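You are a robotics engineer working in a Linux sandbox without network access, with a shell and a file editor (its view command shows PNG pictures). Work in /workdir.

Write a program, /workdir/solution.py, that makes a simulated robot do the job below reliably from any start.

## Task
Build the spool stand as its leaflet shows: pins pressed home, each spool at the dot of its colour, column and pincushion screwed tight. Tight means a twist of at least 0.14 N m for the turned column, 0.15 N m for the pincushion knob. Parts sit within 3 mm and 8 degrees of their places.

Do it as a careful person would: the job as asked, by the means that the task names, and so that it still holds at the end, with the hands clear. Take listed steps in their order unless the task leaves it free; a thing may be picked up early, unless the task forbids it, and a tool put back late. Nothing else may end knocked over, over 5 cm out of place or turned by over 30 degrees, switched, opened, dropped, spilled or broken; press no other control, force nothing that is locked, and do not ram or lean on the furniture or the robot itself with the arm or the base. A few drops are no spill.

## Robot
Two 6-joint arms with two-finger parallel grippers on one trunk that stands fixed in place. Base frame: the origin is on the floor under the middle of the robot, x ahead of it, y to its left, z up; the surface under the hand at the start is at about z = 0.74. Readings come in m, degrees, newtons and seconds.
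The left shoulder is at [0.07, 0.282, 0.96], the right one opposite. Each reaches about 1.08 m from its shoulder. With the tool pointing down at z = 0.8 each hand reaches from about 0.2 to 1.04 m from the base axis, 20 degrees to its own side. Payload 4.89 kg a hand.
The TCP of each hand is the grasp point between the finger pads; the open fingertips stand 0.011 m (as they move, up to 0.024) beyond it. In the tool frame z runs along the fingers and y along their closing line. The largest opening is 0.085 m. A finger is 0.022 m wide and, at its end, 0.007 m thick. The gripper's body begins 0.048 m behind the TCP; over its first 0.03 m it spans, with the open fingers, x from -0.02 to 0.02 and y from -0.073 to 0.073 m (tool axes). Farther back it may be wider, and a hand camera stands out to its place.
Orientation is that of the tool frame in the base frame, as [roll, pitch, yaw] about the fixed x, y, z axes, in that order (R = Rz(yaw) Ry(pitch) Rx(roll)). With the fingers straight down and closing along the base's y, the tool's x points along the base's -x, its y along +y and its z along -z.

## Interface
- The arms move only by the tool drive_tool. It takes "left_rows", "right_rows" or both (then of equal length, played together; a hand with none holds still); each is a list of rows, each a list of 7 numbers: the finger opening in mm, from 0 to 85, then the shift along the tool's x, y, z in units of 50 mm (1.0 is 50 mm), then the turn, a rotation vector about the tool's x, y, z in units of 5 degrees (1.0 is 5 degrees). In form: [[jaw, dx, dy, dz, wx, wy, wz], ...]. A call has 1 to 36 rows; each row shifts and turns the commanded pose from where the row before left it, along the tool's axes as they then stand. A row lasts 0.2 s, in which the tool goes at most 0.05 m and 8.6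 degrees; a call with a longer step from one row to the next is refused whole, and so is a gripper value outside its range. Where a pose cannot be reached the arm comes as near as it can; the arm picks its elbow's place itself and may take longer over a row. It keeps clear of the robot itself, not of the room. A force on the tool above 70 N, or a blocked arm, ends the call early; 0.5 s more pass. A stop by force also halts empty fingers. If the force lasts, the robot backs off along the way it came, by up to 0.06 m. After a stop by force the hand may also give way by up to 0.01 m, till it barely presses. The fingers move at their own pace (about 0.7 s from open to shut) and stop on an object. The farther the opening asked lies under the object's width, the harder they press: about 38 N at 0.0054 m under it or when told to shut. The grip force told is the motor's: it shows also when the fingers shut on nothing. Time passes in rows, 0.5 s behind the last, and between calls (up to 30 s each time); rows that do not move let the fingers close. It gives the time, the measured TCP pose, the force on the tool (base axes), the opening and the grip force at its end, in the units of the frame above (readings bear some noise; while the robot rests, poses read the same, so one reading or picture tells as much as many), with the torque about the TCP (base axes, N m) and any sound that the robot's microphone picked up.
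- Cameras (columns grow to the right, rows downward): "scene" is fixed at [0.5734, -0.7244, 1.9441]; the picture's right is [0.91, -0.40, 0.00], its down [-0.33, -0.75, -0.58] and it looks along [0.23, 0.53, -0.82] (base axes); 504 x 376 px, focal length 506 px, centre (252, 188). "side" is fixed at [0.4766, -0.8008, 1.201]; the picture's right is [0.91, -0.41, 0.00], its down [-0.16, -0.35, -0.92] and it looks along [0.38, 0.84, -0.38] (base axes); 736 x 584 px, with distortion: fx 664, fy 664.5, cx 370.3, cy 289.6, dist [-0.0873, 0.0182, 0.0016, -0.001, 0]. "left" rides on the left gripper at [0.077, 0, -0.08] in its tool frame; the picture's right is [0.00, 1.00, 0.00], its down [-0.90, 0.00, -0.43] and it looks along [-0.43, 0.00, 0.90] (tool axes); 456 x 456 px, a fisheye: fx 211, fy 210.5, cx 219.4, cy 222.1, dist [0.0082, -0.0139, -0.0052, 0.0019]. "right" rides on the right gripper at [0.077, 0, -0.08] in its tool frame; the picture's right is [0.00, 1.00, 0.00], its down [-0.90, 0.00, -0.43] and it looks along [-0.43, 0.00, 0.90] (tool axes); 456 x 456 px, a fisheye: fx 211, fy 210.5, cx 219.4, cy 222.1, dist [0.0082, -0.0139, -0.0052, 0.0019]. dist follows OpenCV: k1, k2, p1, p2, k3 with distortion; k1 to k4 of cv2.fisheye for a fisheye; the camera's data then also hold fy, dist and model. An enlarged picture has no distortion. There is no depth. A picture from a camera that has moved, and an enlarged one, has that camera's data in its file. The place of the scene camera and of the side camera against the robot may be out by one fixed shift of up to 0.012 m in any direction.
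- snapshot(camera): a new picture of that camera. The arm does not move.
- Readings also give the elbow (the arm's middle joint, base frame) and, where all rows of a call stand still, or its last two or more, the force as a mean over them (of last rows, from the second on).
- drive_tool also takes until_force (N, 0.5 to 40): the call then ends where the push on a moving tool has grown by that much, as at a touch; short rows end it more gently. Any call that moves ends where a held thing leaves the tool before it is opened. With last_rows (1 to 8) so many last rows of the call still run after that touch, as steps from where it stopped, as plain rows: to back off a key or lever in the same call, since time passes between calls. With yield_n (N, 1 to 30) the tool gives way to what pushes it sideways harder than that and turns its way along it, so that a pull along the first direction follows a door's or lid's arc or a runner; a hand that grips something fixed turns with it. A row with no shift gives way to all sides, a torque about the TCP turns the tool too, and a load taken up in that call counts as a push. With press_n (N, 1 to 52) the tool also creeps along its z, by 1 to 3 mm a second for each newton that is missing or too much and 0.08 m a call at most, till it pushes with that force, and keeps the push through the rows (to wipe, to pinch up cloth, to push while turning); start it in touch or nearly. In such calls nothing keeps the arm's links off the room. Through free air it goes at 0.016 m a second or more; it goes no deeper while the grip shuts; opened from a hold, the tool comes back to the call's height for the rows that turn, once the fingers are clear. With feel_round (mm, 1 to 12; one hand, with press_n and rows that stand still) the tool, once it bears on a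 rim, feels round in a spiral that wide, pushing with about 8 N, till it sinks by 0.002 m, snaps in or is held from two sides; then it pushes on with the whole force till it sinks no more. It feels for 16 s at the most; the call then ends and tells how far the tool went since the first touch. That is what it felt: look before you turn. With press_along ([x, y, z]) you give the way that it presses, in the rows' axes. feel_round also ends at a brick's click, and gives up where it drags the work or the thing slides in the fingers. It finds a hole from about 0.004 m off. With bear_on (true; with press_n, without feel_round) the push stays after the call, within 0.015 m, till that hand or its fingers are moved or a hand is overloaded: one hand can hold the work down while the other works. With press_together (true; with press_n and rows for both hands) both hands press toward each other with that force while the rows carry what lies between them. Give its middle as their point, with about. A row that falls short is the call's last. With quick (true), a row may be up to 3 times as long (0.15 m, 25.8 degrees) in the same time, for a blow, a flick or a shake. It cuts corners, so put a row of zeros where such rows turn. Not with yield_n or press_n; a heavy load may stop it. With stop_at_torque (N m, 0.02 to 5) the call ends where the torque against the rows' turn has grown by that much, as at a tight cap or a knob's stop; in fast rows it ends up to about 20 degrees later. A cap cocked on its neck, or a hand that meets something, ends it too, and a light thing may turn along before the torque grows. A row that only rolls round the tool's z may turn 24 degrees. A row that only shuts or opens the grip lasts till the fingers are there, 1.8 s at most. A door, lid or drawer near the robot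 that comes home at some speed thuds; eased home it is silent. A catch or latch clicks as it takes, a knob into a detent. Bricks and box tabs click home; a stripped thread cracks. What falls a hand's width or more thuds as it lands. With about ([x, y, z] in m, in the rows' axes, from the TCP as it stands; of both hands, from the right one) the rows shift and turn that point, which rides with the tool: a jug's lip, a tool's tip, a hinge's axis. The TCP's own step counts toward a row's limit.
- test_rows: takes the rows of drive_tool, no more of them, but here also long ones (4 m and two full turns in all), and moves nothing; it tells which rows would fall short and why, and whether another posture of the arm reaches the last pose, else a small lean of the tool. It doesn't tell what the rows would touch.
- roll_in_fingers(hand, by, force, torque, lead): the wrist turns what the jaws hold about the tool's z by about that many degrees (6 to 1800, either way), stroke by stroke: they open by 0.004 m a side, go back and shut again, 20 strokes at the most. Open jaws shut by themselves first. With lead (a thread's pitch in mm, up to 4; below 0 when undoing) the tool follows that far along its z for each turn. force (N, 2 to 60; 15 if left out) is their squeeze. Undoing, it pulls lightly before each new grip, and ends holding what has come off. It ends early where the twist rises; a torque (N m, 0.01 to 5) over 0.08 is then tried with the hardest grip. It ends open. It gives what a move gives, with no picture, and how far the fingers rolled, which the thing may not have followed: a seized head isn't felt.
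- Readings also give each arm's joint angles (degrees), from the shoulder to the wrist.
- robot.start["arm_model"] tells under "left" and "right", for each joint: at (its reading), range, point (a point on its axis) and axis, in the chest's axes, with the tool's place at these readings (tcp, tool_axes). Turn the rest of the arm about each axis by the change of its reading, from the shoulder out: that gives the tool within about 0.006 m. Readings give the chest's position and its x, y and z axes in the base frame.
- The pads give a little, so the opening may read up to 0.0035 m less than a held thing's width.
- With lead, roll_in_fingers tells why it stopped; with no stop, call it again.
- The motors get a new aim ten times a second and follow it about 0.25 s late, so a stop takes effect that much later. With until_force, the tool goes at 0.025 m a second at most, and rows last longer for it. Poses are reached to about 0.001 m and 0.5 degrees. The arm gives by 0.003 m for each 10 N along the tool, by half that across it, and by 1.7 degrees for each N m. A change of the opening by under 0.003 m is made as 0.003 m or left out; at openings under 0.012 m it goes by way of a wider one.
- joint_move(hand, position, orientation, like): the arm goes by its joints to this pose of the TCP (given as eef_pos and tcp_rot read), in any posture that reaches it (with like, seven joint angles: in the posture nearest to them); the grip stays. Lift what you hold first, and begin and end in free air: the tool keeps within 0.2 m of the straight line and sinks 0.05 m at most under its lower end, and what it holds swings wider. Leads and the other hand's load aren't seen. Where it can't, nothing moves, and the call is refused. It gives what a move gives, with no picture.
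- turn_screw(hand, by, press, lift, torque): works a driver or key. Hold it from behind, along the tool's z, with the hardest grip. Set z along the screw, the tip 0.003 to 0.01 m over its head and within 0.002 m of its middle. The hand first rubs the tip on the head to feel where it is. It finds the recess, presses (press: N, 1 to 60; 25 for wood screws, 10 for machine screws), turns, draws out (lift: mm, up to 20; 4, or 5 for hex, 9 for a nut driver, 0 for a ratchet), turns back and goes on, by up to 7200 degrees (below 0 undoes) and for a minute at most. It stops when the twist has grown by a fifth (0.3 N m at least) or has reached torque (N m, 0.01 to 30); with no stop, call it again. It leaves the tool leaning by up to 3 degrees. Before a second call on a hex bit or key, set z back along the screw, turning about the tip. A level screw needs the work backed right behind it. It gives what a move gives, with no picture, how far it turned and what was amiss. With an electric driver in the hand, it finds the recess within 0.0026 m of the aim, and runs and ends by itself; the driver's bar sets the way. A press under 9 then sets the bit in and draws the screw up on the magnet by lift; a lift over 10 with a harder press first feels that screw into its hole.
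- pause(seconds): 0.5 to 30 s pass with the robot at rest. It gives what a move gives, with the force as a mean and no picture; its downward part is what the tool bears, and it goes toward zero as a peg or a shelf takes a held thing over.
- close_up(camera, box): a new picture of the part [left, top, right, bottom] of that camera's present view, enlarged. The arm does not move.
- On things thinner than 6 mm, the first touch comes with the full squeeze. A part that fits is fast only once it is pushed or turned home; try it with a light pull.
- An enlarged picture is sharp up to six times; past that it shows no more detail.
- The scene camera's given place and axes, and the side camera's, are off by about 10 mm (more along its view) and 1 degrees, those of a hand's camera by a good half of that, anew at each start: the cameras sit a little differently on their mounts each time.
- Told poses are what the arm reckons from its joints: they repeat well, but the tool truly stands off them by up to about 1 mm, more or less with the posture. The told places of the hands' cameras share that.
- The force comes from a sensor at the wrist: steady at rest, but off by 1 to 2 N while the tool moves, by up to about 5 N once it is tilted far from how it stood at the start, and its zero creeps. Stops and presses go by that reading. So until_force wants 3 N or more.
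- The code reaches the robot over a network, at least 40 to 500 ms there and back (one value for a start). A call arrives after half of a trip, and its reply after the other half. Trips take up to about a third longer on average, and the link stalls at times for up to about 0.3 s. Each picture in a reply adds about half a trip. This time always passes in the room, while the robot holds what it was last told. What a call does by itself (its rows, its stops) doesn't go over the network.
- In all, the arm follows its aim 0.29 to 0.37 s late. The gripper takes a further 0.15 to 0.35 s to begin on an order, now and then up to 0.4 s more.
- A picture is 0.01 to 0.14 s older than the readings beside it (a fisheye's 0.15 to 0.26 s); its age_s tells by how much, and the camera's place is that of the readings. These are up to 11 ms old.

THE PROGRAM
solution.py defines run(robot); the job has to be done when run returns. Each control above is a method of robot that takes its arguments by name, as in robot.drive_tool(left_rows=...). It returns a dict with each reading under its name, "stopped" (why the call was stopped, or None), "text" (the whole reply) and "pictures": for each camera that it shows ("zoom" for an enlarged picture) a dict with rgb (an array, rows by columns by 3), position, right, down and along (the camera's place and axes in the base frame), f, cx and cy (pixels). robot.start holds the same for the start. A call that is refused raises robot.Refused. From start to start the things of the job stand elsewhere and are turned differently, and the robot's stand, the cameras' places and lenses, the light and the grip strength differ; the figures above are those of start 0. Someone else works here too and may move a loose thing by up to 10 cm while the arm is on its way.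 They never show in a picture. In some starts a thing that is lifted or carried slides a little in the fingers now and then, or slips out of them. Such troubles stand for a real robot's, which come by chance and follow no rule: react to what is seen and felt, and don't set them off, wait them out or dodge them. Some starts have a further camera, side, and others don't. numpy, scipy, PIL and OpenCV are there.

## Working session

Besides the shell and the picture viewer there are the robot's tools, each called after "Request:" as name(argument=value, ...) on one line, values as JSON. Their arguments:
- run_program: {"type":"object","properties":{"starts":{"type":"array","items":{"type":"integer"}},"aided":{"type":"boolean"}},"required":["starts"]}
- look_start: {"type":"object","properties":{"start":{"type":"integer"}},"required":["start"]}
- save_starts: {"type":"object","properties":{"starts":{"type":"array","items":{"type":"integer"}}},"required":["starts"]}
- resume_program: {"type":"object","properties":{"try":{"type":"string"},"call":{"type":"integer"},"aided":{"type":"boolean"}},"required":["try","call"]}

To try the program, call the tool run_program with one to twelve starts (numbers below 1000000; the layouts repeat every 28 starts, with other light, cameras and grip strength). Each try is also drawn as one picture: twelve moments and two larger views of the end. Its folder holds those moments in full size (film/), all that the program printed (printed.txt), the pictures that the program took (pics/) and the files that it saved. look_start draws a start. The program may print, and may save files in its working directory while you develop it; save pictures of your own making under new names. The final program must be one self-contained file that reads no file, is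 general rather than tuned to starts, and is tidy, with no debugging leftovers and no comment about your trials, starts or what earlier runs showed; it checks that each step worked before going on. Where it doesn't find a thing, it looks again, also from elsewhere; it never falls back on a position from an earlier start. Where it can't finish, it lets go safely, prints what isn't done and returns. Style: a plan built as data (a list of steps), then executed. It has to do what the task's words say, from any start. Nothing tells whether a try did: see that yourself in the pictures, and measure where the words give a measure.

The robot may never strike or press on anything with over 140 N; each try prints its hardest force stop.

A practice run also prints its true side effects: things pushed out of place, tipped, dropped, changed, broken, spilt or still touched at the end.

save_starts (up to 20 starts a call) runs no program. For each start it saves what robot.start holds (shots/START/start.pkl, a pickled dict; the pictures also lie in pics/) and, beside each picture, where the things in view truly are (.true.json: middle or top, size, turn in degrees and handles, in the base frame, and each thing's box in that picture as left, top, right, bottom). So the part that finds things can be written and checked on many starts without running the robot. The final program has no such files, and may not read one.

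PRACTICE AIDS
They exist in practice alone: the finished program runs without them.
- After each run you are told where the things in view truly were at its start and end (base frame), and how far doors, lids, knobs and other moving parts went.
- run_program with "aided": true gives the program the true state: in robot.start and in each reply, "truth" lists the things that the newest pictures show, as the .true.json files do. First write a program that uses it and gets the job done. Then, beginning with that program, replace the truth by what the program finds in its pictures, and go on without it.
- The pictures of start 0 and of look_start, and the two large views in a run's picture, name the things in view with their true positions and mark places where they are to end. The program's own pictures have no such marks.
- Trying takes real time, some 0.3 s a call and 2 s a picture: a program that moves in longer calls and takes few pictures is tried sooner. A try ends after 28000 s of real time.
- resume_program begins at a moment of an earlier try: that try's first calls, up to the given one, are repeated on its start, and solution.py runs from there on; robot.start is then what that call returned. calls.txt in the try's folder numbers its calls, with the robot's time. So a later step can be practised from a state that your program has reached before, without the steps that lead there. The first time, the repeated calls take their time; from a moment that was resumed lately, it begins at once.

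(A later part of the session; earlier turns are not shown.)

```bash
cd /workdir; ls; wc -l src/*; cat build.sh; cat src/p1_geometry.py
```

```text
__pycache__
all.py
ba0.py
build.sh
data.py
dev.py
exp.py
fit0.py
lg
lib0.py
meas.py
meas2.py
mk.py
mont.py
pics
rect.py
replay.py
runs
shots
solution.py
src
src_v2
start0
t_24.py
t_col.py
t_colhead.py
t_colours.py
t_det.py
t_dry.py
t_fing.py
t_hand.py
t_hand2.py
t_hover.py
t_k.py
t_kin.py
t_knob.py
t_leaf.py
t_leaf2.py
t_lost.py
t_mount.py
t_pin.py
t_pin2.py
t_prof.py
t_rim.py
t_shape.py
t_shape_col.py
t_st.py
t_th.py
t_th2.py
t_wall.py
t_wide.py
tmp
truthlib.py
vis0.py
  112 src/devlog.py
  423 src/p1_geometry.py
  315 src/p2_vision.py
  211 src/p3_hand.py
  176 src/p4_bench.py
  499 src/p5_job.py
 1736 total
#!/bin/bash
# build.sh [final] | build.sh resume RUN CALL [last step]
cd /workdir
cat src/p1_geometry.py src/p2_vision.py src/p3_hand.py src/p4_bench.py src/p5_job.py > solution.py
[ "$1" = final ] || cat src/devlog.py >> solution.py
[ "$1" = resume ] && echo "_RESUME = ($3, '$(base64 -w0 runs/$2/s$(printf %04d $3).pkl)', ${4:-99})" >> solution.py
python -m py_compile solution.py && wc -l solution.py
"""Builds the spool stand of the leaflet.

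Every part is a solid model that is fitted to the edges in the hand cameras' pictures: on the
table before it is taken, in the fingers before it is put in, and in its place afterwards.
Lengths are in metres and angles in radians, except in the tables of shapes (mm) and where a
name says otherwise. A pose is a 4 x 4 matrix; a part's origin is the middle of its foot.
"""
import itertools
import math
from dataclasses import dataclass, replace

import cv2
import numpy as np
from scipy.optimize import least_squares
from scipy.spatial import cKDTree
from scipy.spatial.transform import Rotation

MM = 0.001
DEG = math.pi / 180
UP = np.array([0.0, 0.0, 1.0])
TABLE = 0.74


class Trouble(Exception):
    """An attempt did not work; it may be tried again after a fresh look."""


# ---------------------------------------------------------------- poses

def shift(x=0.0, y=0.0, z=0.0):
    pose = np.eye(4)
    pose[:3, 3] = x, y, z
    return pose


def turn(x=0.0, y=0.0, z=0.0):
    pose = np.eye(4)
    pose[:3, :3] = cv2.Rodrigues(np.array([x, y, z], float))[0]
    return pose


def frame(axes, origin):
    pose = shift(*origin)
    pose[:3, :3] = axes
    return pose


def inverse(pose):
    return frame(pose[:3, :3].T, -pose[:3, :3].T @ pose[:3, 3])


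def carry(pose, points):
    return np.asarray(points) @ pose[:3, :3].T + pose[:3, 3]


def rotation_between(a, b):
    """The rotation vector from pose a to pose b, in a's axes."""
    return Rotation.from_matrix(a[:3, :3].T @ b[:3, :3]).as_rotvec()


def distance(a, b):
    return float(np.linalg.norm(a[:3, 3] - b[:3, 3]))


def blend(a, b, share):
    pose = a @ turn(*(share * rotation_between(a, b)))
    pose[:3, 3] = a[:3, 3] + share * (b[:3, 3] - a[:3, 3])
    return pose


def raised(pose, height):
    return shift(z=height) @ pose


def heading(vector):
    return math.atan2(vector[1], vector[0])


def wrapped(angle):
    return (angle + math.pi) % (2 * math.pi) - math.pi


def unit(vectors):
    return vectors / (np.linalg.norm(vectors, axis=-1, keepdims=True) + 1e-12)


def circle(count):
    angles = (np.arange(count) + 0.5) * 2 * math.pi / count
    return np.stack([np.cos(angles), np.sin(angles), 0 * angles], axis=1)


def hand_axes(azimuth, tilt):
    """Tool axes with the camera toward the azimuth; a tilt above zero raises the camera."""
    return turn(z=azimuth) @ turn(y=-tilt) @ turn(x=math.pi)


# ---------------------------------------------------------------- the arms

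SHOULDER = np.array([0.06, 0.42, 0.96])
UPPER_ARM, FOREARM, WRIST_ASIDE, WRIST_AHEAD, WRIST_TO_TCP = 0.425, 0.392, 0.134, 0.100, 0.242


def shoulder(side):
    return SHOULDER * [1, side, 1]


def arm_plane(pan):
    return np.array([math.cos(pan), math.sin(pan), 0.0]), np.array([-math.sin(pan), math.cos(pan), 0.0])


def elbow_angles(out, up):
    """The upper arm's and the forearm's angles from upright that reach so far out and up."""
    bend = math.acos(min(1.0, (out ** 2 + up ** 2 - UPPER_ARM ** 2 - FOREARM ** 2) / (2 * UPPER_ARM * FOREARM)))
    upper = math.atan2(out, up) - math.atan2(FOREARM * math.sin(bend), UPPER_ARM + FOREARM * math.cos(bend))
    return upper, upper + bend


def arm_span(joints):
    """How far out and up the upper arm and the forearm reach together."""
    return [UPPER_ARM, FOREARM] @ np.column_stack([np.sin(joints[1:3]), np.cos(joints[1:3])])


def posture(side, tool):
    """The joints for a pose: pan, upper arm, forearm and wrist link from upright, sideways lean and roll."""
    x, y, z = tool[:3, :3].T
    wrist = tool[:3, 3] - WRIST_TO_TCP * z - shoulder(side)
    pan = heading(wrist) + side * math.asin(min(1.0, WRIST_ASIDE / math.hypot(wrist[0], wrist[1])))
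    ahead, across = arm_plane(pan)
    pitch = math.atan2(z @ ahead, -z[2])
    link = ahead * math.cos(pitch) + UP * math.sin(pitch)
    knuckle = wrist - WRIST_AHEAD * link
    return np.array([pan, *elbow_angles(knuckle @ ahead, knuckle[2]), pitch,
                     math.asin(np.clip(z @ across, -1, 1)), math.atan2(y @ -link, x @ -link)])


def joints_for(side, tool, spare=5 * MM):
    """The posture for a pose, or None where the arm has not so much reach to spare."""
    joints = posture(side, tool)
    fore, pitch, lean, roll = joints[2:] / DEG
    span = arm_span(joints)
    fits = (span[0] > 0.12 and 0.3 < np.linalg.norm(span) < UPPER_ARM + FOREARM - spare - 0.01 * MM
            and abs(lean) < 62 and abs(pitch) < 80 and abs(roll) < 176 - spare / MM and fore + pitch > 40)
    return joints if fits else None


def lifted(joints, height):
    """The posture with the tool so much higher; at full stretch the tool also comes nearer."""
    span = arm_span(joints)
    longest, up = max(np.linalg.norm(span), UPPER_ARM + FOREARM - 5 * MM), span[1] + height
    out = min(span[0], math.sqrt(max(longest ** 2 - up ** 2, 0.0)))
    return np.array([joints[0], *elbow_angles(out, up), *joints[3:]])


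def arm_at(side, joints):
    """The tool's pose, and the arm's links as (start, end, radius)."""
    pan, upper, fore, pitch, lean, roll = joints
    ahead, across = arm_plane(pan)
    inward = -side * across
    elbow = shoulder(side) + UPPER_ARM * (ahead * math.sin(upper) + UP * math.cos(upper))
    knuckle = elbow + FOREARM * (ahead * math.sin(fore) + UP * math.cos(fore))
    link = ahead * math.cos(pitch) + UP * math.sin(pitch)
    wrist = knuckle + WRIST_ASIDE * inward + WRIST_AHEAD * link
    z = math.cos(lean) * (ahead * math.sin(pitch) - UP * math.cos(pitch)) + math.sin(lean) * across
    axes = np.column_stack([-link, np.cross(link, z), z])
    tool = frame(axes, wrist + WRIST_TO_TCP * z) @ turn(z=-roll)
    links = [(shoulder(side) + 0.138 * inward, elbow + 0.138 * inward, 0.07),
             (elbow, knuckle, 0.055),
             (knuckle - 0.02 * inward, knuckle + WRIST_ASIDE * inward, 0.05),
             (wrist - (WRIST_AHEAD + 0.02) * link, wrist, 0.05),
             (wrist - 0.02 * z, wrist + 0.085 * z, 0.047)]
    return tool, links


# ---------------------------------------------------------------- the gripper

PAD_HALF_WIDTH = 11 * MM
WIDEST = 85 * MM


def fingertip(gap):
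    """How far the fingertips stand beyond the TCP at this opening."""
    return 24.2 * MM - 57.15 * MM + math.sqrt((57.15 * MM) ** 2 - (gap / 2 - 5.3 * MM) ** 2)


def gripper_boxes(gap):
    """The gripper as boxes in the tool frame: (box, low or high corner, xyz)."""
    y, tip = gap / 2 / MM, fingertip(gap) / MM
    finger = [((-11, y, tip - 38), (11, y + 7, tip)),
              ((-8, y + 7, tip - 40), (8, y + 13, tip - 6)),
              ((-20, y, -50), (20, y + 22, tip - 38)),
              ((-15, y + 20, -50), (15, y + 31, tip - 44))]
    other = [((a[0], -b[1], a[2]), (b[0], -a[1], b[2])) for a, b in finger]
    wide = max(58, y + 31)
    body = [((-20, -wide, -100), (20, wide, -48)),
            ((-37, -37, -160), (37, 37, -99)),
            ((-55, -18, -126), (-20, 18, -83)),
            ((30, -8, -130), (72, 8, -98)),
            ((64, -15, -118), (102, 15, -78))]
    return np.array(finger + other + body) * MM


# ---------------------------------------------------------------- solids

class Turned:
    """A solid of revolution about z.

    outline holds (z, radius, colour from there up); rings are the circles (z, radius) that
    show as edges; bore holds (z, radius) of a hole; face is the colour of the top.
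    """

    def __init__(self, outline, rings, bore=((0, 0),), face=None, place=np.eye(4)):
        self.z, self.r = np.array([row[:2] for row in outline], float).T * MM
        self.colours = [row[2] if len(row) > 2 else None for row in outline]
        facets = np.vstack([[0, -1], np.column_stack([np.diff(self.z), -np.diff(self.r)]), [0, 1]])
        self.creases = [(z * MM, r * MM, None) for z, r in rings] + [
            (z, r, facets[k:k + 2]) for k, (z, r) in enumerate(zip(self.z, self.r))
            if all(math.dist(ring, (z / MM, r / MM)) > 0.6 for ring in rings)]
        self.bore = np.array(bore, float).T * MM
        self.face, self.place = face, place
        self.middle = np.array([0, 0, (self.z[0] + self.z[-1]) / 2])
        self.radius = math.hypot(self.r.max(), (self.z[-1] - self.z[0]) / 2)

    def holds(self, points, skin=0.25 * MM):
        r, z = np.hypot(points[..., 0], points[..., 1]), points[..., 2]
        hole = np.interp(z, *self.bore)
        return ((z > self.z[0] + skin) & (z < self.z[-1] - skin)
                & (r < np.interp(z, self.z, self.r) - skin) & ((r > hole + skin) | (hole == 0)))

    def edges(self, eye):
        """Points on the rings and on the silhouette as seen from the eye, with their tangents."""
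        points, tangents = [np.zeros((0, 3))], [np.zeros((0, 3))]
        for z, r, facets in self.creases:
            spokes = circle(int(np.clip(r / MM * 4, 16, 80)))
            if facets is not None:
                facing = np.column_stack([spokes @ eye - r, np.full(len(spokes), eye[2] - z)]) @ facets.T
                spokes = spokes[facing[:, 0] * facing[:, 1] < 0]
            points.append(spokes * r + UP * z)
            tangents.append(np.cross(UP, spokes))
        for z0, z1, r0, r1 in zip(self.z, self.z[1:], self.r, self.r[1:]):
            if z1 - z0 < 0.5 * MM:
                continue
            count = int(np.clip((z1 - z0) / (0.8 * MM), 1, 30))
            z = z0 + (np.arange(count) + 0.5) / count * (z1 - z0)
            r, slope = np.interp(z, self.z, self.r), (r1 - r0) / (z1 - z0)
            grazing = (r + slope * (eye[2] - z)) / max(math.hypot(eye[0], eye[1]), 1e-6)
            z, r, grazing = (a[np.abs(grazing) < 1] for a in (z, r, grazing))
            for sign in (1, -1):
                angle = heading(eye) + sign * np.arccos(grazing)
                spokes = np.stack([np.cos(angle), np.sin(angle), 0 * angle], axis=1)
                points.append(spokes * r[:, None] + UP * z[:, None])
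                tangents.append(unit(np.cross(spokes - UP * slope, eye - points[-1])))
        return np.concatenate(points), np.concatenate(tangents)

    def surface(self, step):
        """Patches of the surface as (points, normals, colour)."""
        profile = list(zip(self.z, self.r)) + [(self.z[-1], self.bore[1, -1])]
        for (z0, r0), (z1, r1), colour in zip(profile, profile[1:], self.colours[:-1] + [self.face]):
            length = math.hypot(z1 - z0, r1 - r0)
            count = max(1, round(length / step))
            for share in (np.arange(count) + 0.5) / count if length > 0 else ():
                r = r0 + share * (r1 - r0)
                spokes = circle(max(8, int(2 * math.pi * r / step)))
                yield (spokes * r + UP * (z0 + share * (z1 - z0)),
                       (spokes * (z1 - z0) + UP * (r0 - r1)) / length, colour)

    def corners(self, step):
        return np.concatenate([circle(max(8, int(2 * math.pi * r / step))) * r + UP * z
                               for z, r in zip(self.z, self.r)])


class Block:
    """A box between two corners, in the frame place."""

    def __init__(self, low, high, colour=None, place=np.eye(4)):
        self.low, self.high = np.array(low) * MM, np.array(high) * MM
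        self.colour, self.place = colour, place
        self.middle = (self.low + self.high) / 2
        self.radius = np.linalg.norm(self.high - self.low) / 2

    def holds(self, points, skin=0.25 * MM):
        return ((points > self.low + skin) & (points < self.high - skin)).all(axis=-1)

    def lattice(self, step, flat):
        """Points all over the box, with each axis in flat held at its two ends."""
        ticks = [np.array([a, b]) if axis in flat else
                 a + (b - a) * (np.arange(n := max(1, round((b - a) / step))) + 0.5) / n
                 for axis, (a, b) in enumerate(zip(self.low, self.high))]
        return np.stack(np.meshgrid(*ticks), axis=-1).reshape(-1, 3)

    def edges(self, eye):
        lines = [self.lattice(self.radius / 25, {0, 1, 2} - {axis}) for axis in range(3)]
        return np.concatenate(lines), np.repeat(np.eye(3), [len(line) for line in lines], axis=0)

    def surface(self, step):
        for axis in range(3):
            points = self.lattice(step, {axis})
            yield points, np.sign(points - self.middle) * np.eye(3)[axis], self.colour

    def corners(self, step):
        return np.concatenate([self.lattice(step, {0, 1, 2} - {axis}) for axis in range(3)])


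class Shape:
    """The solids of one kind of thing.

    standing and lying are the headings in which it is looked for; a keyed shape is round but
    for its marks; bulk is a solid that counts for collisions but is not looked at. Turned end for
    end about the height waist, a shape looks much the same.
    """

    def __init__(self, solids, standing=(0,), lying=(), keyed=False, bulk=(), waist=None):
        self.solids, self.keyed, self.bulk, self.waist = solids, keyed, solids + list(bulk), waist
        self.middle = carry(solids[0].place, solids[0].middle)
        step = min(15 * MM, 4 * MM + max(solid.radius for solid in self.bulk) / 22)
        self.cloud = np.concatenate([carry(solid.place, points) for solid in self.bulk for points in
                                     [solid.corners(step)] + [patch[0] for patch in solid.surface(step)]])
        self.height = self.cloud[:, 2].max()
        self.radius = np.hypot(self.cloud[:, 0], self.cloud[:, 1]).max()
        self.extent = np.linalg.norm(self.cloud - self.middle, axis=1).max()
        self.grain = np.clip(self.extent / 28, 0.7 * MM, 3.5 * MM)
        on_its_side = shift(z=self.radius) @ turn(y=math.pi / 2) @ shift(*-self.middle)
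        self.rests = [[turn(z=degrees * DEG) @ pose for degrees in headings] for pose, headings in
                      ((shift(*-self.middle[:2]), standing), (on_its_side, lying)) if headings]
        patches = [(carry(solid.place, points), normals @ solid.place[:3, :3].T, colour)
                   for solid in solids for points, normals, colour in solid.surface(solid.radius / 6) if colour]
        self.paint = {colour: tuple(np.concatenate([patch[k] for patch in patches if patch[2] == colour])
                                    for k in (0, 1))
                      for colour in dict.fromkeys(patch[2] for patch in patches)}

    def readings(self, pose):
        """A pose, and the one that may be mistaken for it."""
        if self.waist is None or pose[2, 2] > 0.7:
            return [pose]
        return [pose, pose @ shift(z=2 * self.waist * MM) @ turn(x=math.pi)]


def around(radius, degrees, height=0.0):
    return turn(z=degrees * DEG) @ shift(radius * MM, 0, height * MM)


def reel(colour, radius, core, flange, height, bore, face):
    return Shape([Turned(
        [(0, radius), (flange, radius), (flange + 0.01, core, colour), (height - flange - 0.01, core),
         (height - flange, radius), (height, radius)],
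        [(0, radius), (flange + 0.1, core), (height - flange, radius), (height, radius), (height, bore + 1),
         (height - 1, bore)],
        bore=[(0, bore + 1), (1, bore), (height - 1, bore), (height, bore + 1)], face=face)], lying=range(0, 180, 20))


# The x axis of the base points at its red dot, that of the deck at its thimble post.
DOT_DEGREES = {"red": 0, "yellow": 72, "green": 144, "blue": 216, "pink": 288}

BASE = Shape(
    [Turned([(0, 83.3, "walnut"), (22.4, 83.3), (24, 82)], [(0.5, 83.3), (22.4, 83.3)], face="walnut"),
     Turned([(24, 3.95), (36, 3.95), (37, 3)], [(37, 3)])]
    + [Turned([(24, 5.25), (24.1, 5.25)], [(24.1, 5.25)], face=colour, place=around(75.9, degrees))
       for colour, degrees in DOT_DEGREES.items()], keyed=True)
COLUMN = Shape([Turned(
    [(0, 15.8, "cherry"), (16, 15.8), (20, 12.9, "cherry"), (104, 12.9), (108, 15.8, "cherry"), (115.5, 15.8),
     (115.51, 5.9, "cherry"), (139.5, 5.9), (140.5, 4.9), (140.51, 3.85), (151.2, 3.85), (152, 3)],
    [(0, 15.8), (115.5, 15.8), (139.5, 5.9), (140.52, 3.85), (152, 3)])], lying=range(0, 360, 12), waist=57.75)
PIN = Shape([Turned([(0, 2), (1, 2.95, "brass"), (69, 2.95, "gold"), (70, 2)], [(1, 2.95), (0, 2), (69, 2.95), (70, 2)],
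                    face="gold")], lying=range(0, 180, 6))
DECK = Shape(
    [Turned([(0, 57.8), (5.8, 57.8), (7.8, 55.8, "maple"), (7.81, 15), (25.8, 15)],
            [(5.8, 57.8), (7.8, 55.8), (7.9, 15), (25.8, 15), (25.8, 6.3)], bore=[(0, 6.3)], face="maple"),
     Turned([(7.8, 6, "cherry"), (22, 6), (23.7, 4.5)], [(7.9, 6), (23.7, 4.5)], face="cherry", place=around(43, 0))]
    + [Turned([(7.8, 2.5), (20, 2.5), (22.8, 1.1)], [(7.9, 2.5), (22.8, 1.1)], place=around(43, degrees))
       for degrees in (120, 240)], keyed=True)
KNOB = Shape([Turned(
    [(0, 14), (4.7, 14), (4.71, 23.85), (17.8, 23.85)]
    + [(17.81 + 19.7 * math.sin(a * DEG), 23.3 * math.cos(a * DEG), "crimson") for a in range(0, 90, 5)],
    [(4.71, 23.85), (17.8, 23.85)])])
SPOOLS = {colour: reel(colour, 15.95, 14.65, 4.1, 49.6, 3.5, "white") for colour in DOT_DEGREES}
BOBBIN = reel("purple", 10.3, 9.55, 0.9, 11.5, 3.05, None)
THIMBLE = Shape([Turned([(0, 9.95), (3.5, 9.25, "steel"), (18.8, 8.4, "steel"), (22.3, 5.95)],
                        [(0, 9.95), (22.3, 5.95)], face="steel")], lying=range(0, 360, 24), waist=11.15)
RACK = Shape([Block((-22, -105, 0), (22, 105, 26), "slate")], standing=range(0, 180, 9))
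RACK_SLOTS = [shift(0, y * MM, 6 * MM) for y in (-80, -40, 0, 40, 80)]
LEANING = turn(y=30 * DEG)
LEAFLET = Shape(
    [Turned([(0, 34.5), (0.3, 34.5)], [(0.3, 34.5), (0.3, 23)], bore=[(0, 23)], face="walnut",
            place=LEANING @ shift(0, -136 * MM, 48 * MM) @ turn(y=-90 * DEG)),
     Block((0, -212.5, 0), (1, 212.5, 98), "white", LEANING)],
    standing=range(-30, 31, 4), bulk=[Block((0, -212.5, 98), (3, 212.5, 303), None, LEANING)])


class Thing:
    """Something on the table, in a hand or in the stand.

    seat is its pose on its host, or in the room if it has none, and None till it has been seen.
    A thing that is fast is pressed or screwed home; one that is upset may lie on its side.
    """

    def __init__(self, name, shape):
        self.name, self.shape = name, shape
        self.host, self.seat, self.fast, self.upset = None, None, False, False

    @property
    def pose(self):
        if self.host is None:
            return self.seat
        return None if self.host.pose is None else self.host.pose @ self.seat

    @property
    def middle(self):
        return carry(self.pose, self.shape.middle)

    @property
    def loose(self):
        return self.host is None or isinstance(self.host, Thing) and self.host.shape is RACK

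    def put(self, pose, host=None):
        self.host, self.seat = host, pose if host is None else inverse(host.pose) @ pose

    def lose(self):
        self.host, self.seat, self.fast, self.upset = None, None, False, True

    def rides_on(self, other):
        return self.host is other or isinstance(self.host, Thing) and self.host.rides_on(other)

    def has_heading(self, pose):
        return self.shape.keyed or len(self.shape.rests[0]) > 1 or abs(pose[2, 2]) < 0.7
```

```bash
cd /workdir; cat src/p2_vision.py
```

```text
# ---------------------------------------------------------------- pictures

# Each colour against the table's: its share of red and of blue, and the logarithm of its brightness.
COLOURS = {
    "red": (0.725, 0.065, -1.0), "yellow": (0.505, 0.07, -0.42), "green": (0.307, 0.205, -0.85),
    "blue": (0.17, 0.53, -0.65), "pink": (0.40, 0.325, -0.2), "purple": (0.335, 0.41, -1.0),
    "crimson": (0.55, 0.225, -0.95), "brass": (0.53, 0.07, -1.5), "gold": (0.56, 0.03, -0.85),
    "cherry": (0.55, 0.10, -0.75), "maple": (0.425, 0.22, -0.4), "walnut": (0.50, 0.18, -1.04),
    "slate": (0.30, 0.367, -0.93), "white": (0.314, 0.359, 0.15), "steel": (0.329, 0.343, -0.05)}
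DIRECTIONS = 8
BLIND = np.float32(0.3)
RAY_SHARES = np.linspace(0.02, 1, 40) ** 1.6


def camera_pose(picture):
    axes = np.column_stack([picture["right"], picture["down"], picture["along"]])
    return frame(Rotation.from_matrix(axes).as_matrix(), picture["position"])


def stitched(tiles, f=800.0):
    """One picture out of enlarged pictures that were taken from the same place."""
    windows = np.array([(np.array([[0, 0], tile["rgb"].shape[1::-1]]) - [tile["cx"], tile["cy"]]) / tile["f"]
                        for tile in tiles])
    centre = -windows[:, 0].min(axis=0) * f
    size = tuple(int(value) for value in windows[:, 1].max(axis=0) * f + centre)
    total = 0
    for tile, window in zip(tiles, windows):
        ramps = [np.minimum(np.arange(n), np.arange(n)[::-1]) for n in tile["rgb"].shape[:2]]
        weight = np.outer(*ramps)[..., None].astype(np.float32)
        scale = f / tile["f"]
        warp = np.column_stack([np.eye(2) * scale, window[0] * f + centre + (scale - 1) / 2])
        total = total + cv2.warpAffine(np.dstack([tile["rgb"] * weight, weight]), warp, size)
    rgb = (total[..., :3] / np.maximum(total[..., 3:], 0.01)).round().astype(np.uint8)
    return dict(tiles[0], rgb=rgb, f=f, cx=centre[0], cy=centre[1])


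def bodies_of(solids, pose):
    return [(solid, pose @ solid.place) for solid in solids]


def bulk_of(things):
    return [body for thing in things for body in bodies_of(thing.shape.bulk, thing.pose)]


class View:
    """An enlarged picture of a hand camera, with the fingers as they stood in it."""

    def __init__(self, picture, hand):
        self.hand, self.rgb, self.f = hand, picture["rgb"].astype(np.float32), picture["f"]
        self.centre = np.array([picture["cx"], picture["cy"]]) - 0.5
        self.size = np.array(self.rgb.shape[1::-1])
        self.told = raised(hand.pose, -hand.height_error) @ hand.mount
        self.fingers = [(Block(low / MM - 1, high / MM + 1), hand.pose) for low, high in gripper_boxes(hand.gap)[:9]]
        self.filled = cv2.erode((self.rgb.sum(axis=2) > 0).astype(np.uint8), np.ones((9, 9))) > 0
        self.smooth = cv2.GaussianBlur(self.rgb, (0, 0), 1.0)

    @property
    def pose(self):
        return raised(self.told, self.hand.height_error) @ self.hand.lens_error

    def project(self, points, pose=None):
        local = carry(inverse(self.pose if pose is None else pose), points)
        return local[..., :2] / np.maximum(local[..., 2:], MM) * self.f + self.centre

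    def on_level(self, pixel, height):
        """Where the ray through a pixel comes to this height."""
        pose = self.pose
        ray = pose[:3, :3] @ np.append((pixel - self.centre) / self.f, 1)
        return pose[:3, 3] + ray * (height - pose[2, 3]) / ray[2]

    def pixel_size(self, point):
        return carry(inverse(self.pose), point)[2] / self.f

    def within(self, points):
        pixels = self.project(points)
        inside = ((pixels > 3) & (pixels < self.size - 4)).all(axis=1)
        inside[inside] = self.filled[tuple(pixels[inside].astype(int).T[::-1])]
        return inside

    def median(self, points):
        """The middling colour at these points."""
        return np.median(self.smooth[tuple(self.project(points[self.within(points)]).astype(int).T[::-1])], axis=0)

    def unhidden(self, points, bodies):
        """Which of the points lie behind none of the bodies."""
        rays = unit(self.pose[:3, 3] - points)
        seen = np.ones(len(points), bool)
        for solid, pose in bodies:
            offsets = carry(pose, solid.middle) - points
            along = (offsets * rays).sum(axis=1)
            half = np.sqrt(np.maximum(solid.radius ** 2 - (offsets ** 2).sum(axis=1) + along ** 2, 0))
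            near = seen & (half > 0) & (along + half > 0)
            if near.any():
                first = np.maximum(along - half, 0)[near, None]
                steps = first + ((along + half)[near, None] - first) * RAY_SHARES
                samples = points[near, None] + rays[near, None] * steps[..., None]
                seen[near] = ~solid.holds(carry(inverse(pose), samples)).any(axis=1)
        return seen

    def outline(self, bodies, screens=()):
        """Points on the bodies' edges that neither they nor the screens hide, with their normals in the picture."""
        edges = [(pose, *solid.edges(carry(inverse(pose), self.pose[:3, 3]))) for solid, pose in bodies]
        points = np.concatenate([carry(pose, points) for pose, points, _ in edges])
        tangents = np.concatenate([tangents @ pose[:3, :3].T for pose, _, tangents in edges])
        seen = self.unhidden(points, [*bodies, *screens])
        points, tangents = points[seen], tangents[seen]
        along = unit(self.project(points + 0.1 * MM * tangents) - self.project(points))
        return points, along[:, ::-1] * [-1, 1]

    def painted(self, shape, pose):
        """For each colour of the shape, the points of it that face the camera."""
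        patches = {}
        for colour, (points, normals) in shape.paint.items():
            points = carry(pose, points)
            points = points[((normals @ pose[:3, :3].T) * unit(self.pose[:3, 3] - points)).sum(axis=1) > 0.3]
            points = points[::len(points) // 60 + 1]
            points = points[self.unhidden(points, bodies_of(shape.solids, pose))]
            if len(points) > 3:
                patches[colour] = points
        return patches

    def nearest_edges(self, pixels, normals, reach):
        """How far along each normal the nearest clear edge lies, and its contrast to a pixel."""
        steps = np.arange(-reach, reach + 0.01, 0.25)
        profiles = 0
        for aside in (-2, 0, 2):
            places = (pixels + aside * normals[:, ::-1] * [1, -1])[:, None] + normals[:, None] * steps[:, None]
            profiles = profiles + cv2.remap(self.smooth, places.astype(np.float32), None, cv2.INTER_CUBIC) / 3
        slopes = cv2.GaussianBlur(np.linalg.norm(np.gradient(profiles, 0.25, axis=1), axis=2), (7, 1), 1.5)
        peaks = np.zeros_like(slopes)
        peaks[:, 1:-1] = slopes[:, 1:-1] * ((slopes[:, 1:-1] >= slopes[:, 2:]) & (slopes[:, 1:-1] > slopes[:, :-2]))
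        best = np.argmax(np.sqrt(peaks) * np.exp(-0.5 * (steps / (0.6 * reach)) ** 2), axis=1)
        return steps[best], peaks[np.arange(len(best)), best]

    def covered(self, things):
        """A mask of the pixels that tell nothing new: off the picture, on a finger or on one of the things."""
        mask = (~self.filled).astype(np.uint8)
        for solid, pose in self.fingers + bulk_of(things):
            points = carry(pose, solid.corners(solid.radius / 3))
            if carry(inverse(self.pose), points)[:, 2].min() > 10 * MM:
                cv2.fillConvexPoly(mask, cv2.convexHull(self.project(points).round().astype(np.int32)), 1)
        return cv2.dilate(mask, np.ones((7, 7)))


def edge_maps(rgb):
    """For each direction, how clear and sharp an edge lies across it at each pixel."""
    light = cv2.GaussianBlur(np.log(rgb + 25), (0, 0), 0.9)
    dx, dy = cv2.Sobel(light, -1, 1, 0) / 8, cv2.Sobel(light, -1, 0, 1) / 8
    xx, xy, yy = (dx * dx).mean(axis=2), (dx * dy).mean(axis=2), (dy * dy).mean(axis=2)
    energy = xx + yy + 1e-9
    steep = np.sqrt(energy)
    crest = np.maximum(steep - 0.8 * cv2.GaussianBlur(steep, (0, 0), 2.5), 0) ** 2
    clear = crest / (crest + 0.004 ** 2)
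    return [clear * np.square(np.square((c * c * xx + 2 * c * s * xy + s * s * yy) / energy))
            for c, s in ((math.cos(a), math.sin(a)) for a in np.arange(DIRECTIONS) * math.pi / DIRECTIONS)]


def directions_of(normals):
    """The edge map that each normal belongs to, and weights by which the rarer directions count for more."""
    directions = np.round(np.arctan2(normals[:, 1], normals[:, 0]) / math.pi * DIRECTIONS).astype(int) % DIRECTIONS
    weights = np.bincount(directions)[directions] ** -0.5
    return directions, weights / weights.sum()


def likeness(relative, colour):
    """How near each pixel, taken against the table's colour, is to the colour of that name."""
    red, blue, light = COLOURS[colour]
    total = relative.sum(axis=-1) + 1e-3
    play = 0.015 + 0.22 * math.hypot(red - 1 / 3, blue - 1 / 3)
    apart = ((relative[..., 0] / total - red) ** 2 + (relative[..., 2] / total - blue) ** 2) / play ** 2
    return np.exp(-0.5 * (apart + ((np.log(total / 3) - light) / (0.25 + 0.3 * abs(light))) ** 2))


def match(view, covered, shape, poses, reach, grain):
    """Slides a shape over a view, in poses that share their middle; returns the best (score, pose)."""
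    middle = carry(poses[0], shape.middle)
    size = view.pixel_size(middle)
    if size <= 0 or not view.within(middle + reach * circle(8)).any():
        return 0.0, poses[0]
    scale = max(1.0, grain / size)
    slack = math.ceil(reach / size / scale)
    half = slack + math.ceil(1.7 * shape.extent / size / scale)
    full = round((2 * half + 1) * scale)
    corner = (view.project(middle) - full / 2).round()
    rgb, blind = (cv2.resize(cv2.warpAffine(image, np.column_stack([np.eye(2), -corner]), (full, full),
                                            borderMode=cv2.BORDER_REPLICATE),
                             (2 * half + 1,) * 2, interpolation=cv2.INTER_AREA) for image in (view.rgb, covered))
    tints = {colour: np.where(blind, BLIND, likeness(rgb / view.hand.table_colour, colour)) for colour in shape.paint}
    if reach > 35 * MM and cv2.blur(next(iter(tints.values())), (3, 3)).max() < 0.5:
        return 0.0, poses[0]
    edges = [np.where(blind, BLIND, layer) for layer in edge_maps(rgb)]

    def cells(points):
        pixels = (view.project(points) - corner + 0.5) * (2 * half + 1) / full
        return np.clip(pixels.astype(int), slack, 2 * half - slack)

    def slid(layers, places, weights):
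        return sum(float(weight) * layer[y - slack:y + slack + 1, x - slack:x + slack + 1]
                   for layer, (x, y), weight in zip(layers, places, weights))

    best = 0.0, poses[0]
    for pose in poses:
        points, normals = view.outline(bodies_of(shape.solids, pose))
        if len(points) == 0:
            continue
        spaced = np.unique(cells(points) // 2, axis=0, return_index=True)[1]
        directions, weights = directions_of(normals[spaced])
        scores = slid([edges[k] for k in directions], cells(points[spaced]), weights)
        patches = [slid(itertools.repeat(tints[colour]), cells(spots), itertools.repeat(1 / len(spots)))
                   for colour, spots in view.painted(shape, pose).items()]
        if patches:
            scores = scores ** 0.6 * (0.5 * patches[0] + 0.5 * np.mean(patches, axis=0)) ** 0.4
        if scores.max() > best[0]:
            offset = (np.array(np.unravel_index(scores.argmax(), scores.shape))[::-1] - slack) * scale
            best = float(scores.max()), shift(*(view.on_level(view.project(middle) + offset, middle[2]) - middle)) @ pose
    return best


def likeliest(view, bodies, others, turns, shifts, odds):
    """The small motion that lays the bodies' outline best on the edges of a view.

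    It is one of the turns and then one of the shifts; odds holds the logarithm of each pair's chance.
    """
    scale = max(1.0, 0.55 * MM / view.pixel_size(carry(bodies[0][1], bodies[0][0].middle)))
    layers = np.array(edge_maps(cv2.resize(view.rgb, None, fx=1 / scale, fy=1 / scale, interpolation=cv2.INTER_AREA)))
    scores = np.array(odds)
    for row, turned in zip(scores, turns):
        points, normals = view.outline([(solid, turned @ pose) for solid, pose in bodies], others + view.fingers)
        points, normals = points[view.within(points)], normals[view.within(points)]
        if len(points) >= 12:
            spaced = np.unique(view.project(points) // (3 * scale), axis=0, return_index=True)[1]
            cells = ((view.project(points[spaced] + shifts[:, None]) + 0.5) / scale).astype(int)
            cells = cells.clip(0, np.array(layers.shape[:0:-1]) - 1)
            directions, weights = directions_of(normals[spaced])
            row += 40 * layers[directions, cells[..., 1], cells[..., 0]] @ weights
    best_turn, best_shift = np.unravel_index(scores.argmax(), scores.shape)
    return shift(*shifts[best_shift]) @ turns[best_turn]


def log_chances(angles, offsets, angle_spread, offset_spreads):
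    """For each pair of an angle and an offset, the logarithm of its chance by the normal law."""
    return -0.5 * np.add.outer((angles / angle_spread) ** 2, ((offsets / offset_spreads) ** 2).sum(axis=1))


def refine(view, bodies, others, pivot, spread, reach=6.0):
    """Fits bodies that move as one to the edges of a view.

    spread tells how far they may shift along and turn about the pivot's axes. Returns the motion
    and the share of their outline that then lies on an edge.
    """
    def motion(change):
        return pivot @ shift(*(change * spread)[:3]) @ turn(*(change * spread)[3:]) @ inverse(pivot)

    change, share = np.zeros(6), 0.0
    noise = max(0.5, 0.12 * MM / view.pixel_size(bodies[0][1][:3, 3]))
    for span in np.geomspace(reach, 2.0 + noise, 6).tolist() + [2.0 + noise] * 2:
        moved = motion(change)
        points, normals = view.outline([(solid, moved @ pose) for solid, pose in bodies])
        seen = view.within(points) & view.unhidden(points, others + view.fingers)
        if seen.sum() < max(12, 0.04 * len(seen)):
            return np.eye(4), 0.0
        points, normals, pixels = points[seen], normals[seen], view.project(points[seen])
        offsets, contrast = view.nearest_edges(pixels, normals, span)
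        slopes = np.column_stack([
            ((view.project(carry(motion(change + nudge) @ inverse(moved), points)) - pixels) * normals).sum(axis=1)
            for nudge in 0.01 * np.eye(6)]) / 0.01
        step, trust = np.zeros(6), directions_of(normals)[1] * contrast / (contrast + 4) * 40 / noise ** 2
        for _ in range(5):
            weighted = slopes.T * trust / (1 + ((offsets - slopes @ step) / (span / 3)) ** 2)
            step = np.linalg.solve(weighted @ slopes + np.eye(6), weighted @ offsets - change)
        change = change + step
        share = float(np.mean((np.abs(offsets) < 2 * noise) & (contrast > 1.2)))
    return motion(change), share


ON_TABLE = np.array([5 * MM, 5 * MM, 0.5 * MM, 0, 0, 5 * DEG])


def best_of(findings):
    return max(findings, key=lambda finding: finding[0])


def settle(view, covered, thing, pose, reach, others):
    """The exact place of a thing on a level top, near a rough one: (score, pose)."""
    shape = thing.shape
    score, pose = match(view, covered, shape, [pose], reach, shape.grain)
    if shape.keyed:
        turns = [pose @ turn(z=degrees * DEG) for degrees in range(0, 360, 5)]
        score, pose = match(view, covered, shape, turns, 1.5 * shape.grain, 1.2 * MM)
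    middle = carry(pose, shape.middle)
    spread = ON_TABLE if thing.has_heading(pose) else ON_TABLE * [1, 1, 1, 0, 0, 0]
    motion, _ = refine(view, bodies_of(shape.solids, pose), bulk_of(others), shift(*middle), spread,
                       max(5.0, 2.5 * shape.grain / view.pixel_size(middle)))
    return match(view, covered, shape, [motion @ pose], 0.0, shape.grain / 1.5)[0], motion @ pose


def search(views, thing, rests, others, spots, reach):
    """Looks for a thing in each way of resting round each of the spots; returns the best (score, pose).

    Of two likely places, the one that a second view bears out is taken.
    """
    shape, masks, rough, ranked = thing.shape, {view: view.covered(others) for view in views}, [], [(0.0, 0.0, None)]
    for view, rest, spot in itertools.product(views, rests, spots):
        score, pose = match(view, masks[view], shape, [shift(*spot) @ pose for pose in rest], reach, 1.3 * shape.grain)
        if score > BLIND:
            rough.append((score, pose, view))
    for _, pose, view in sorted(rough, key=lambda entry: -entry[0])[:6]:
        for reading in shape.readings(pose):
            score, settled = settle(view, masks[view], thing, reading, 10 * MM + shape.grain, others)
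            backing = [match(second, masks[second], shape, [settled], 20 * MM, shape.grain)[0]
                       for second in views if second is not view]
            ranked.append((score + max([BLIND] + backing), score, settled))
    return best_of(ranked)[1:]
```

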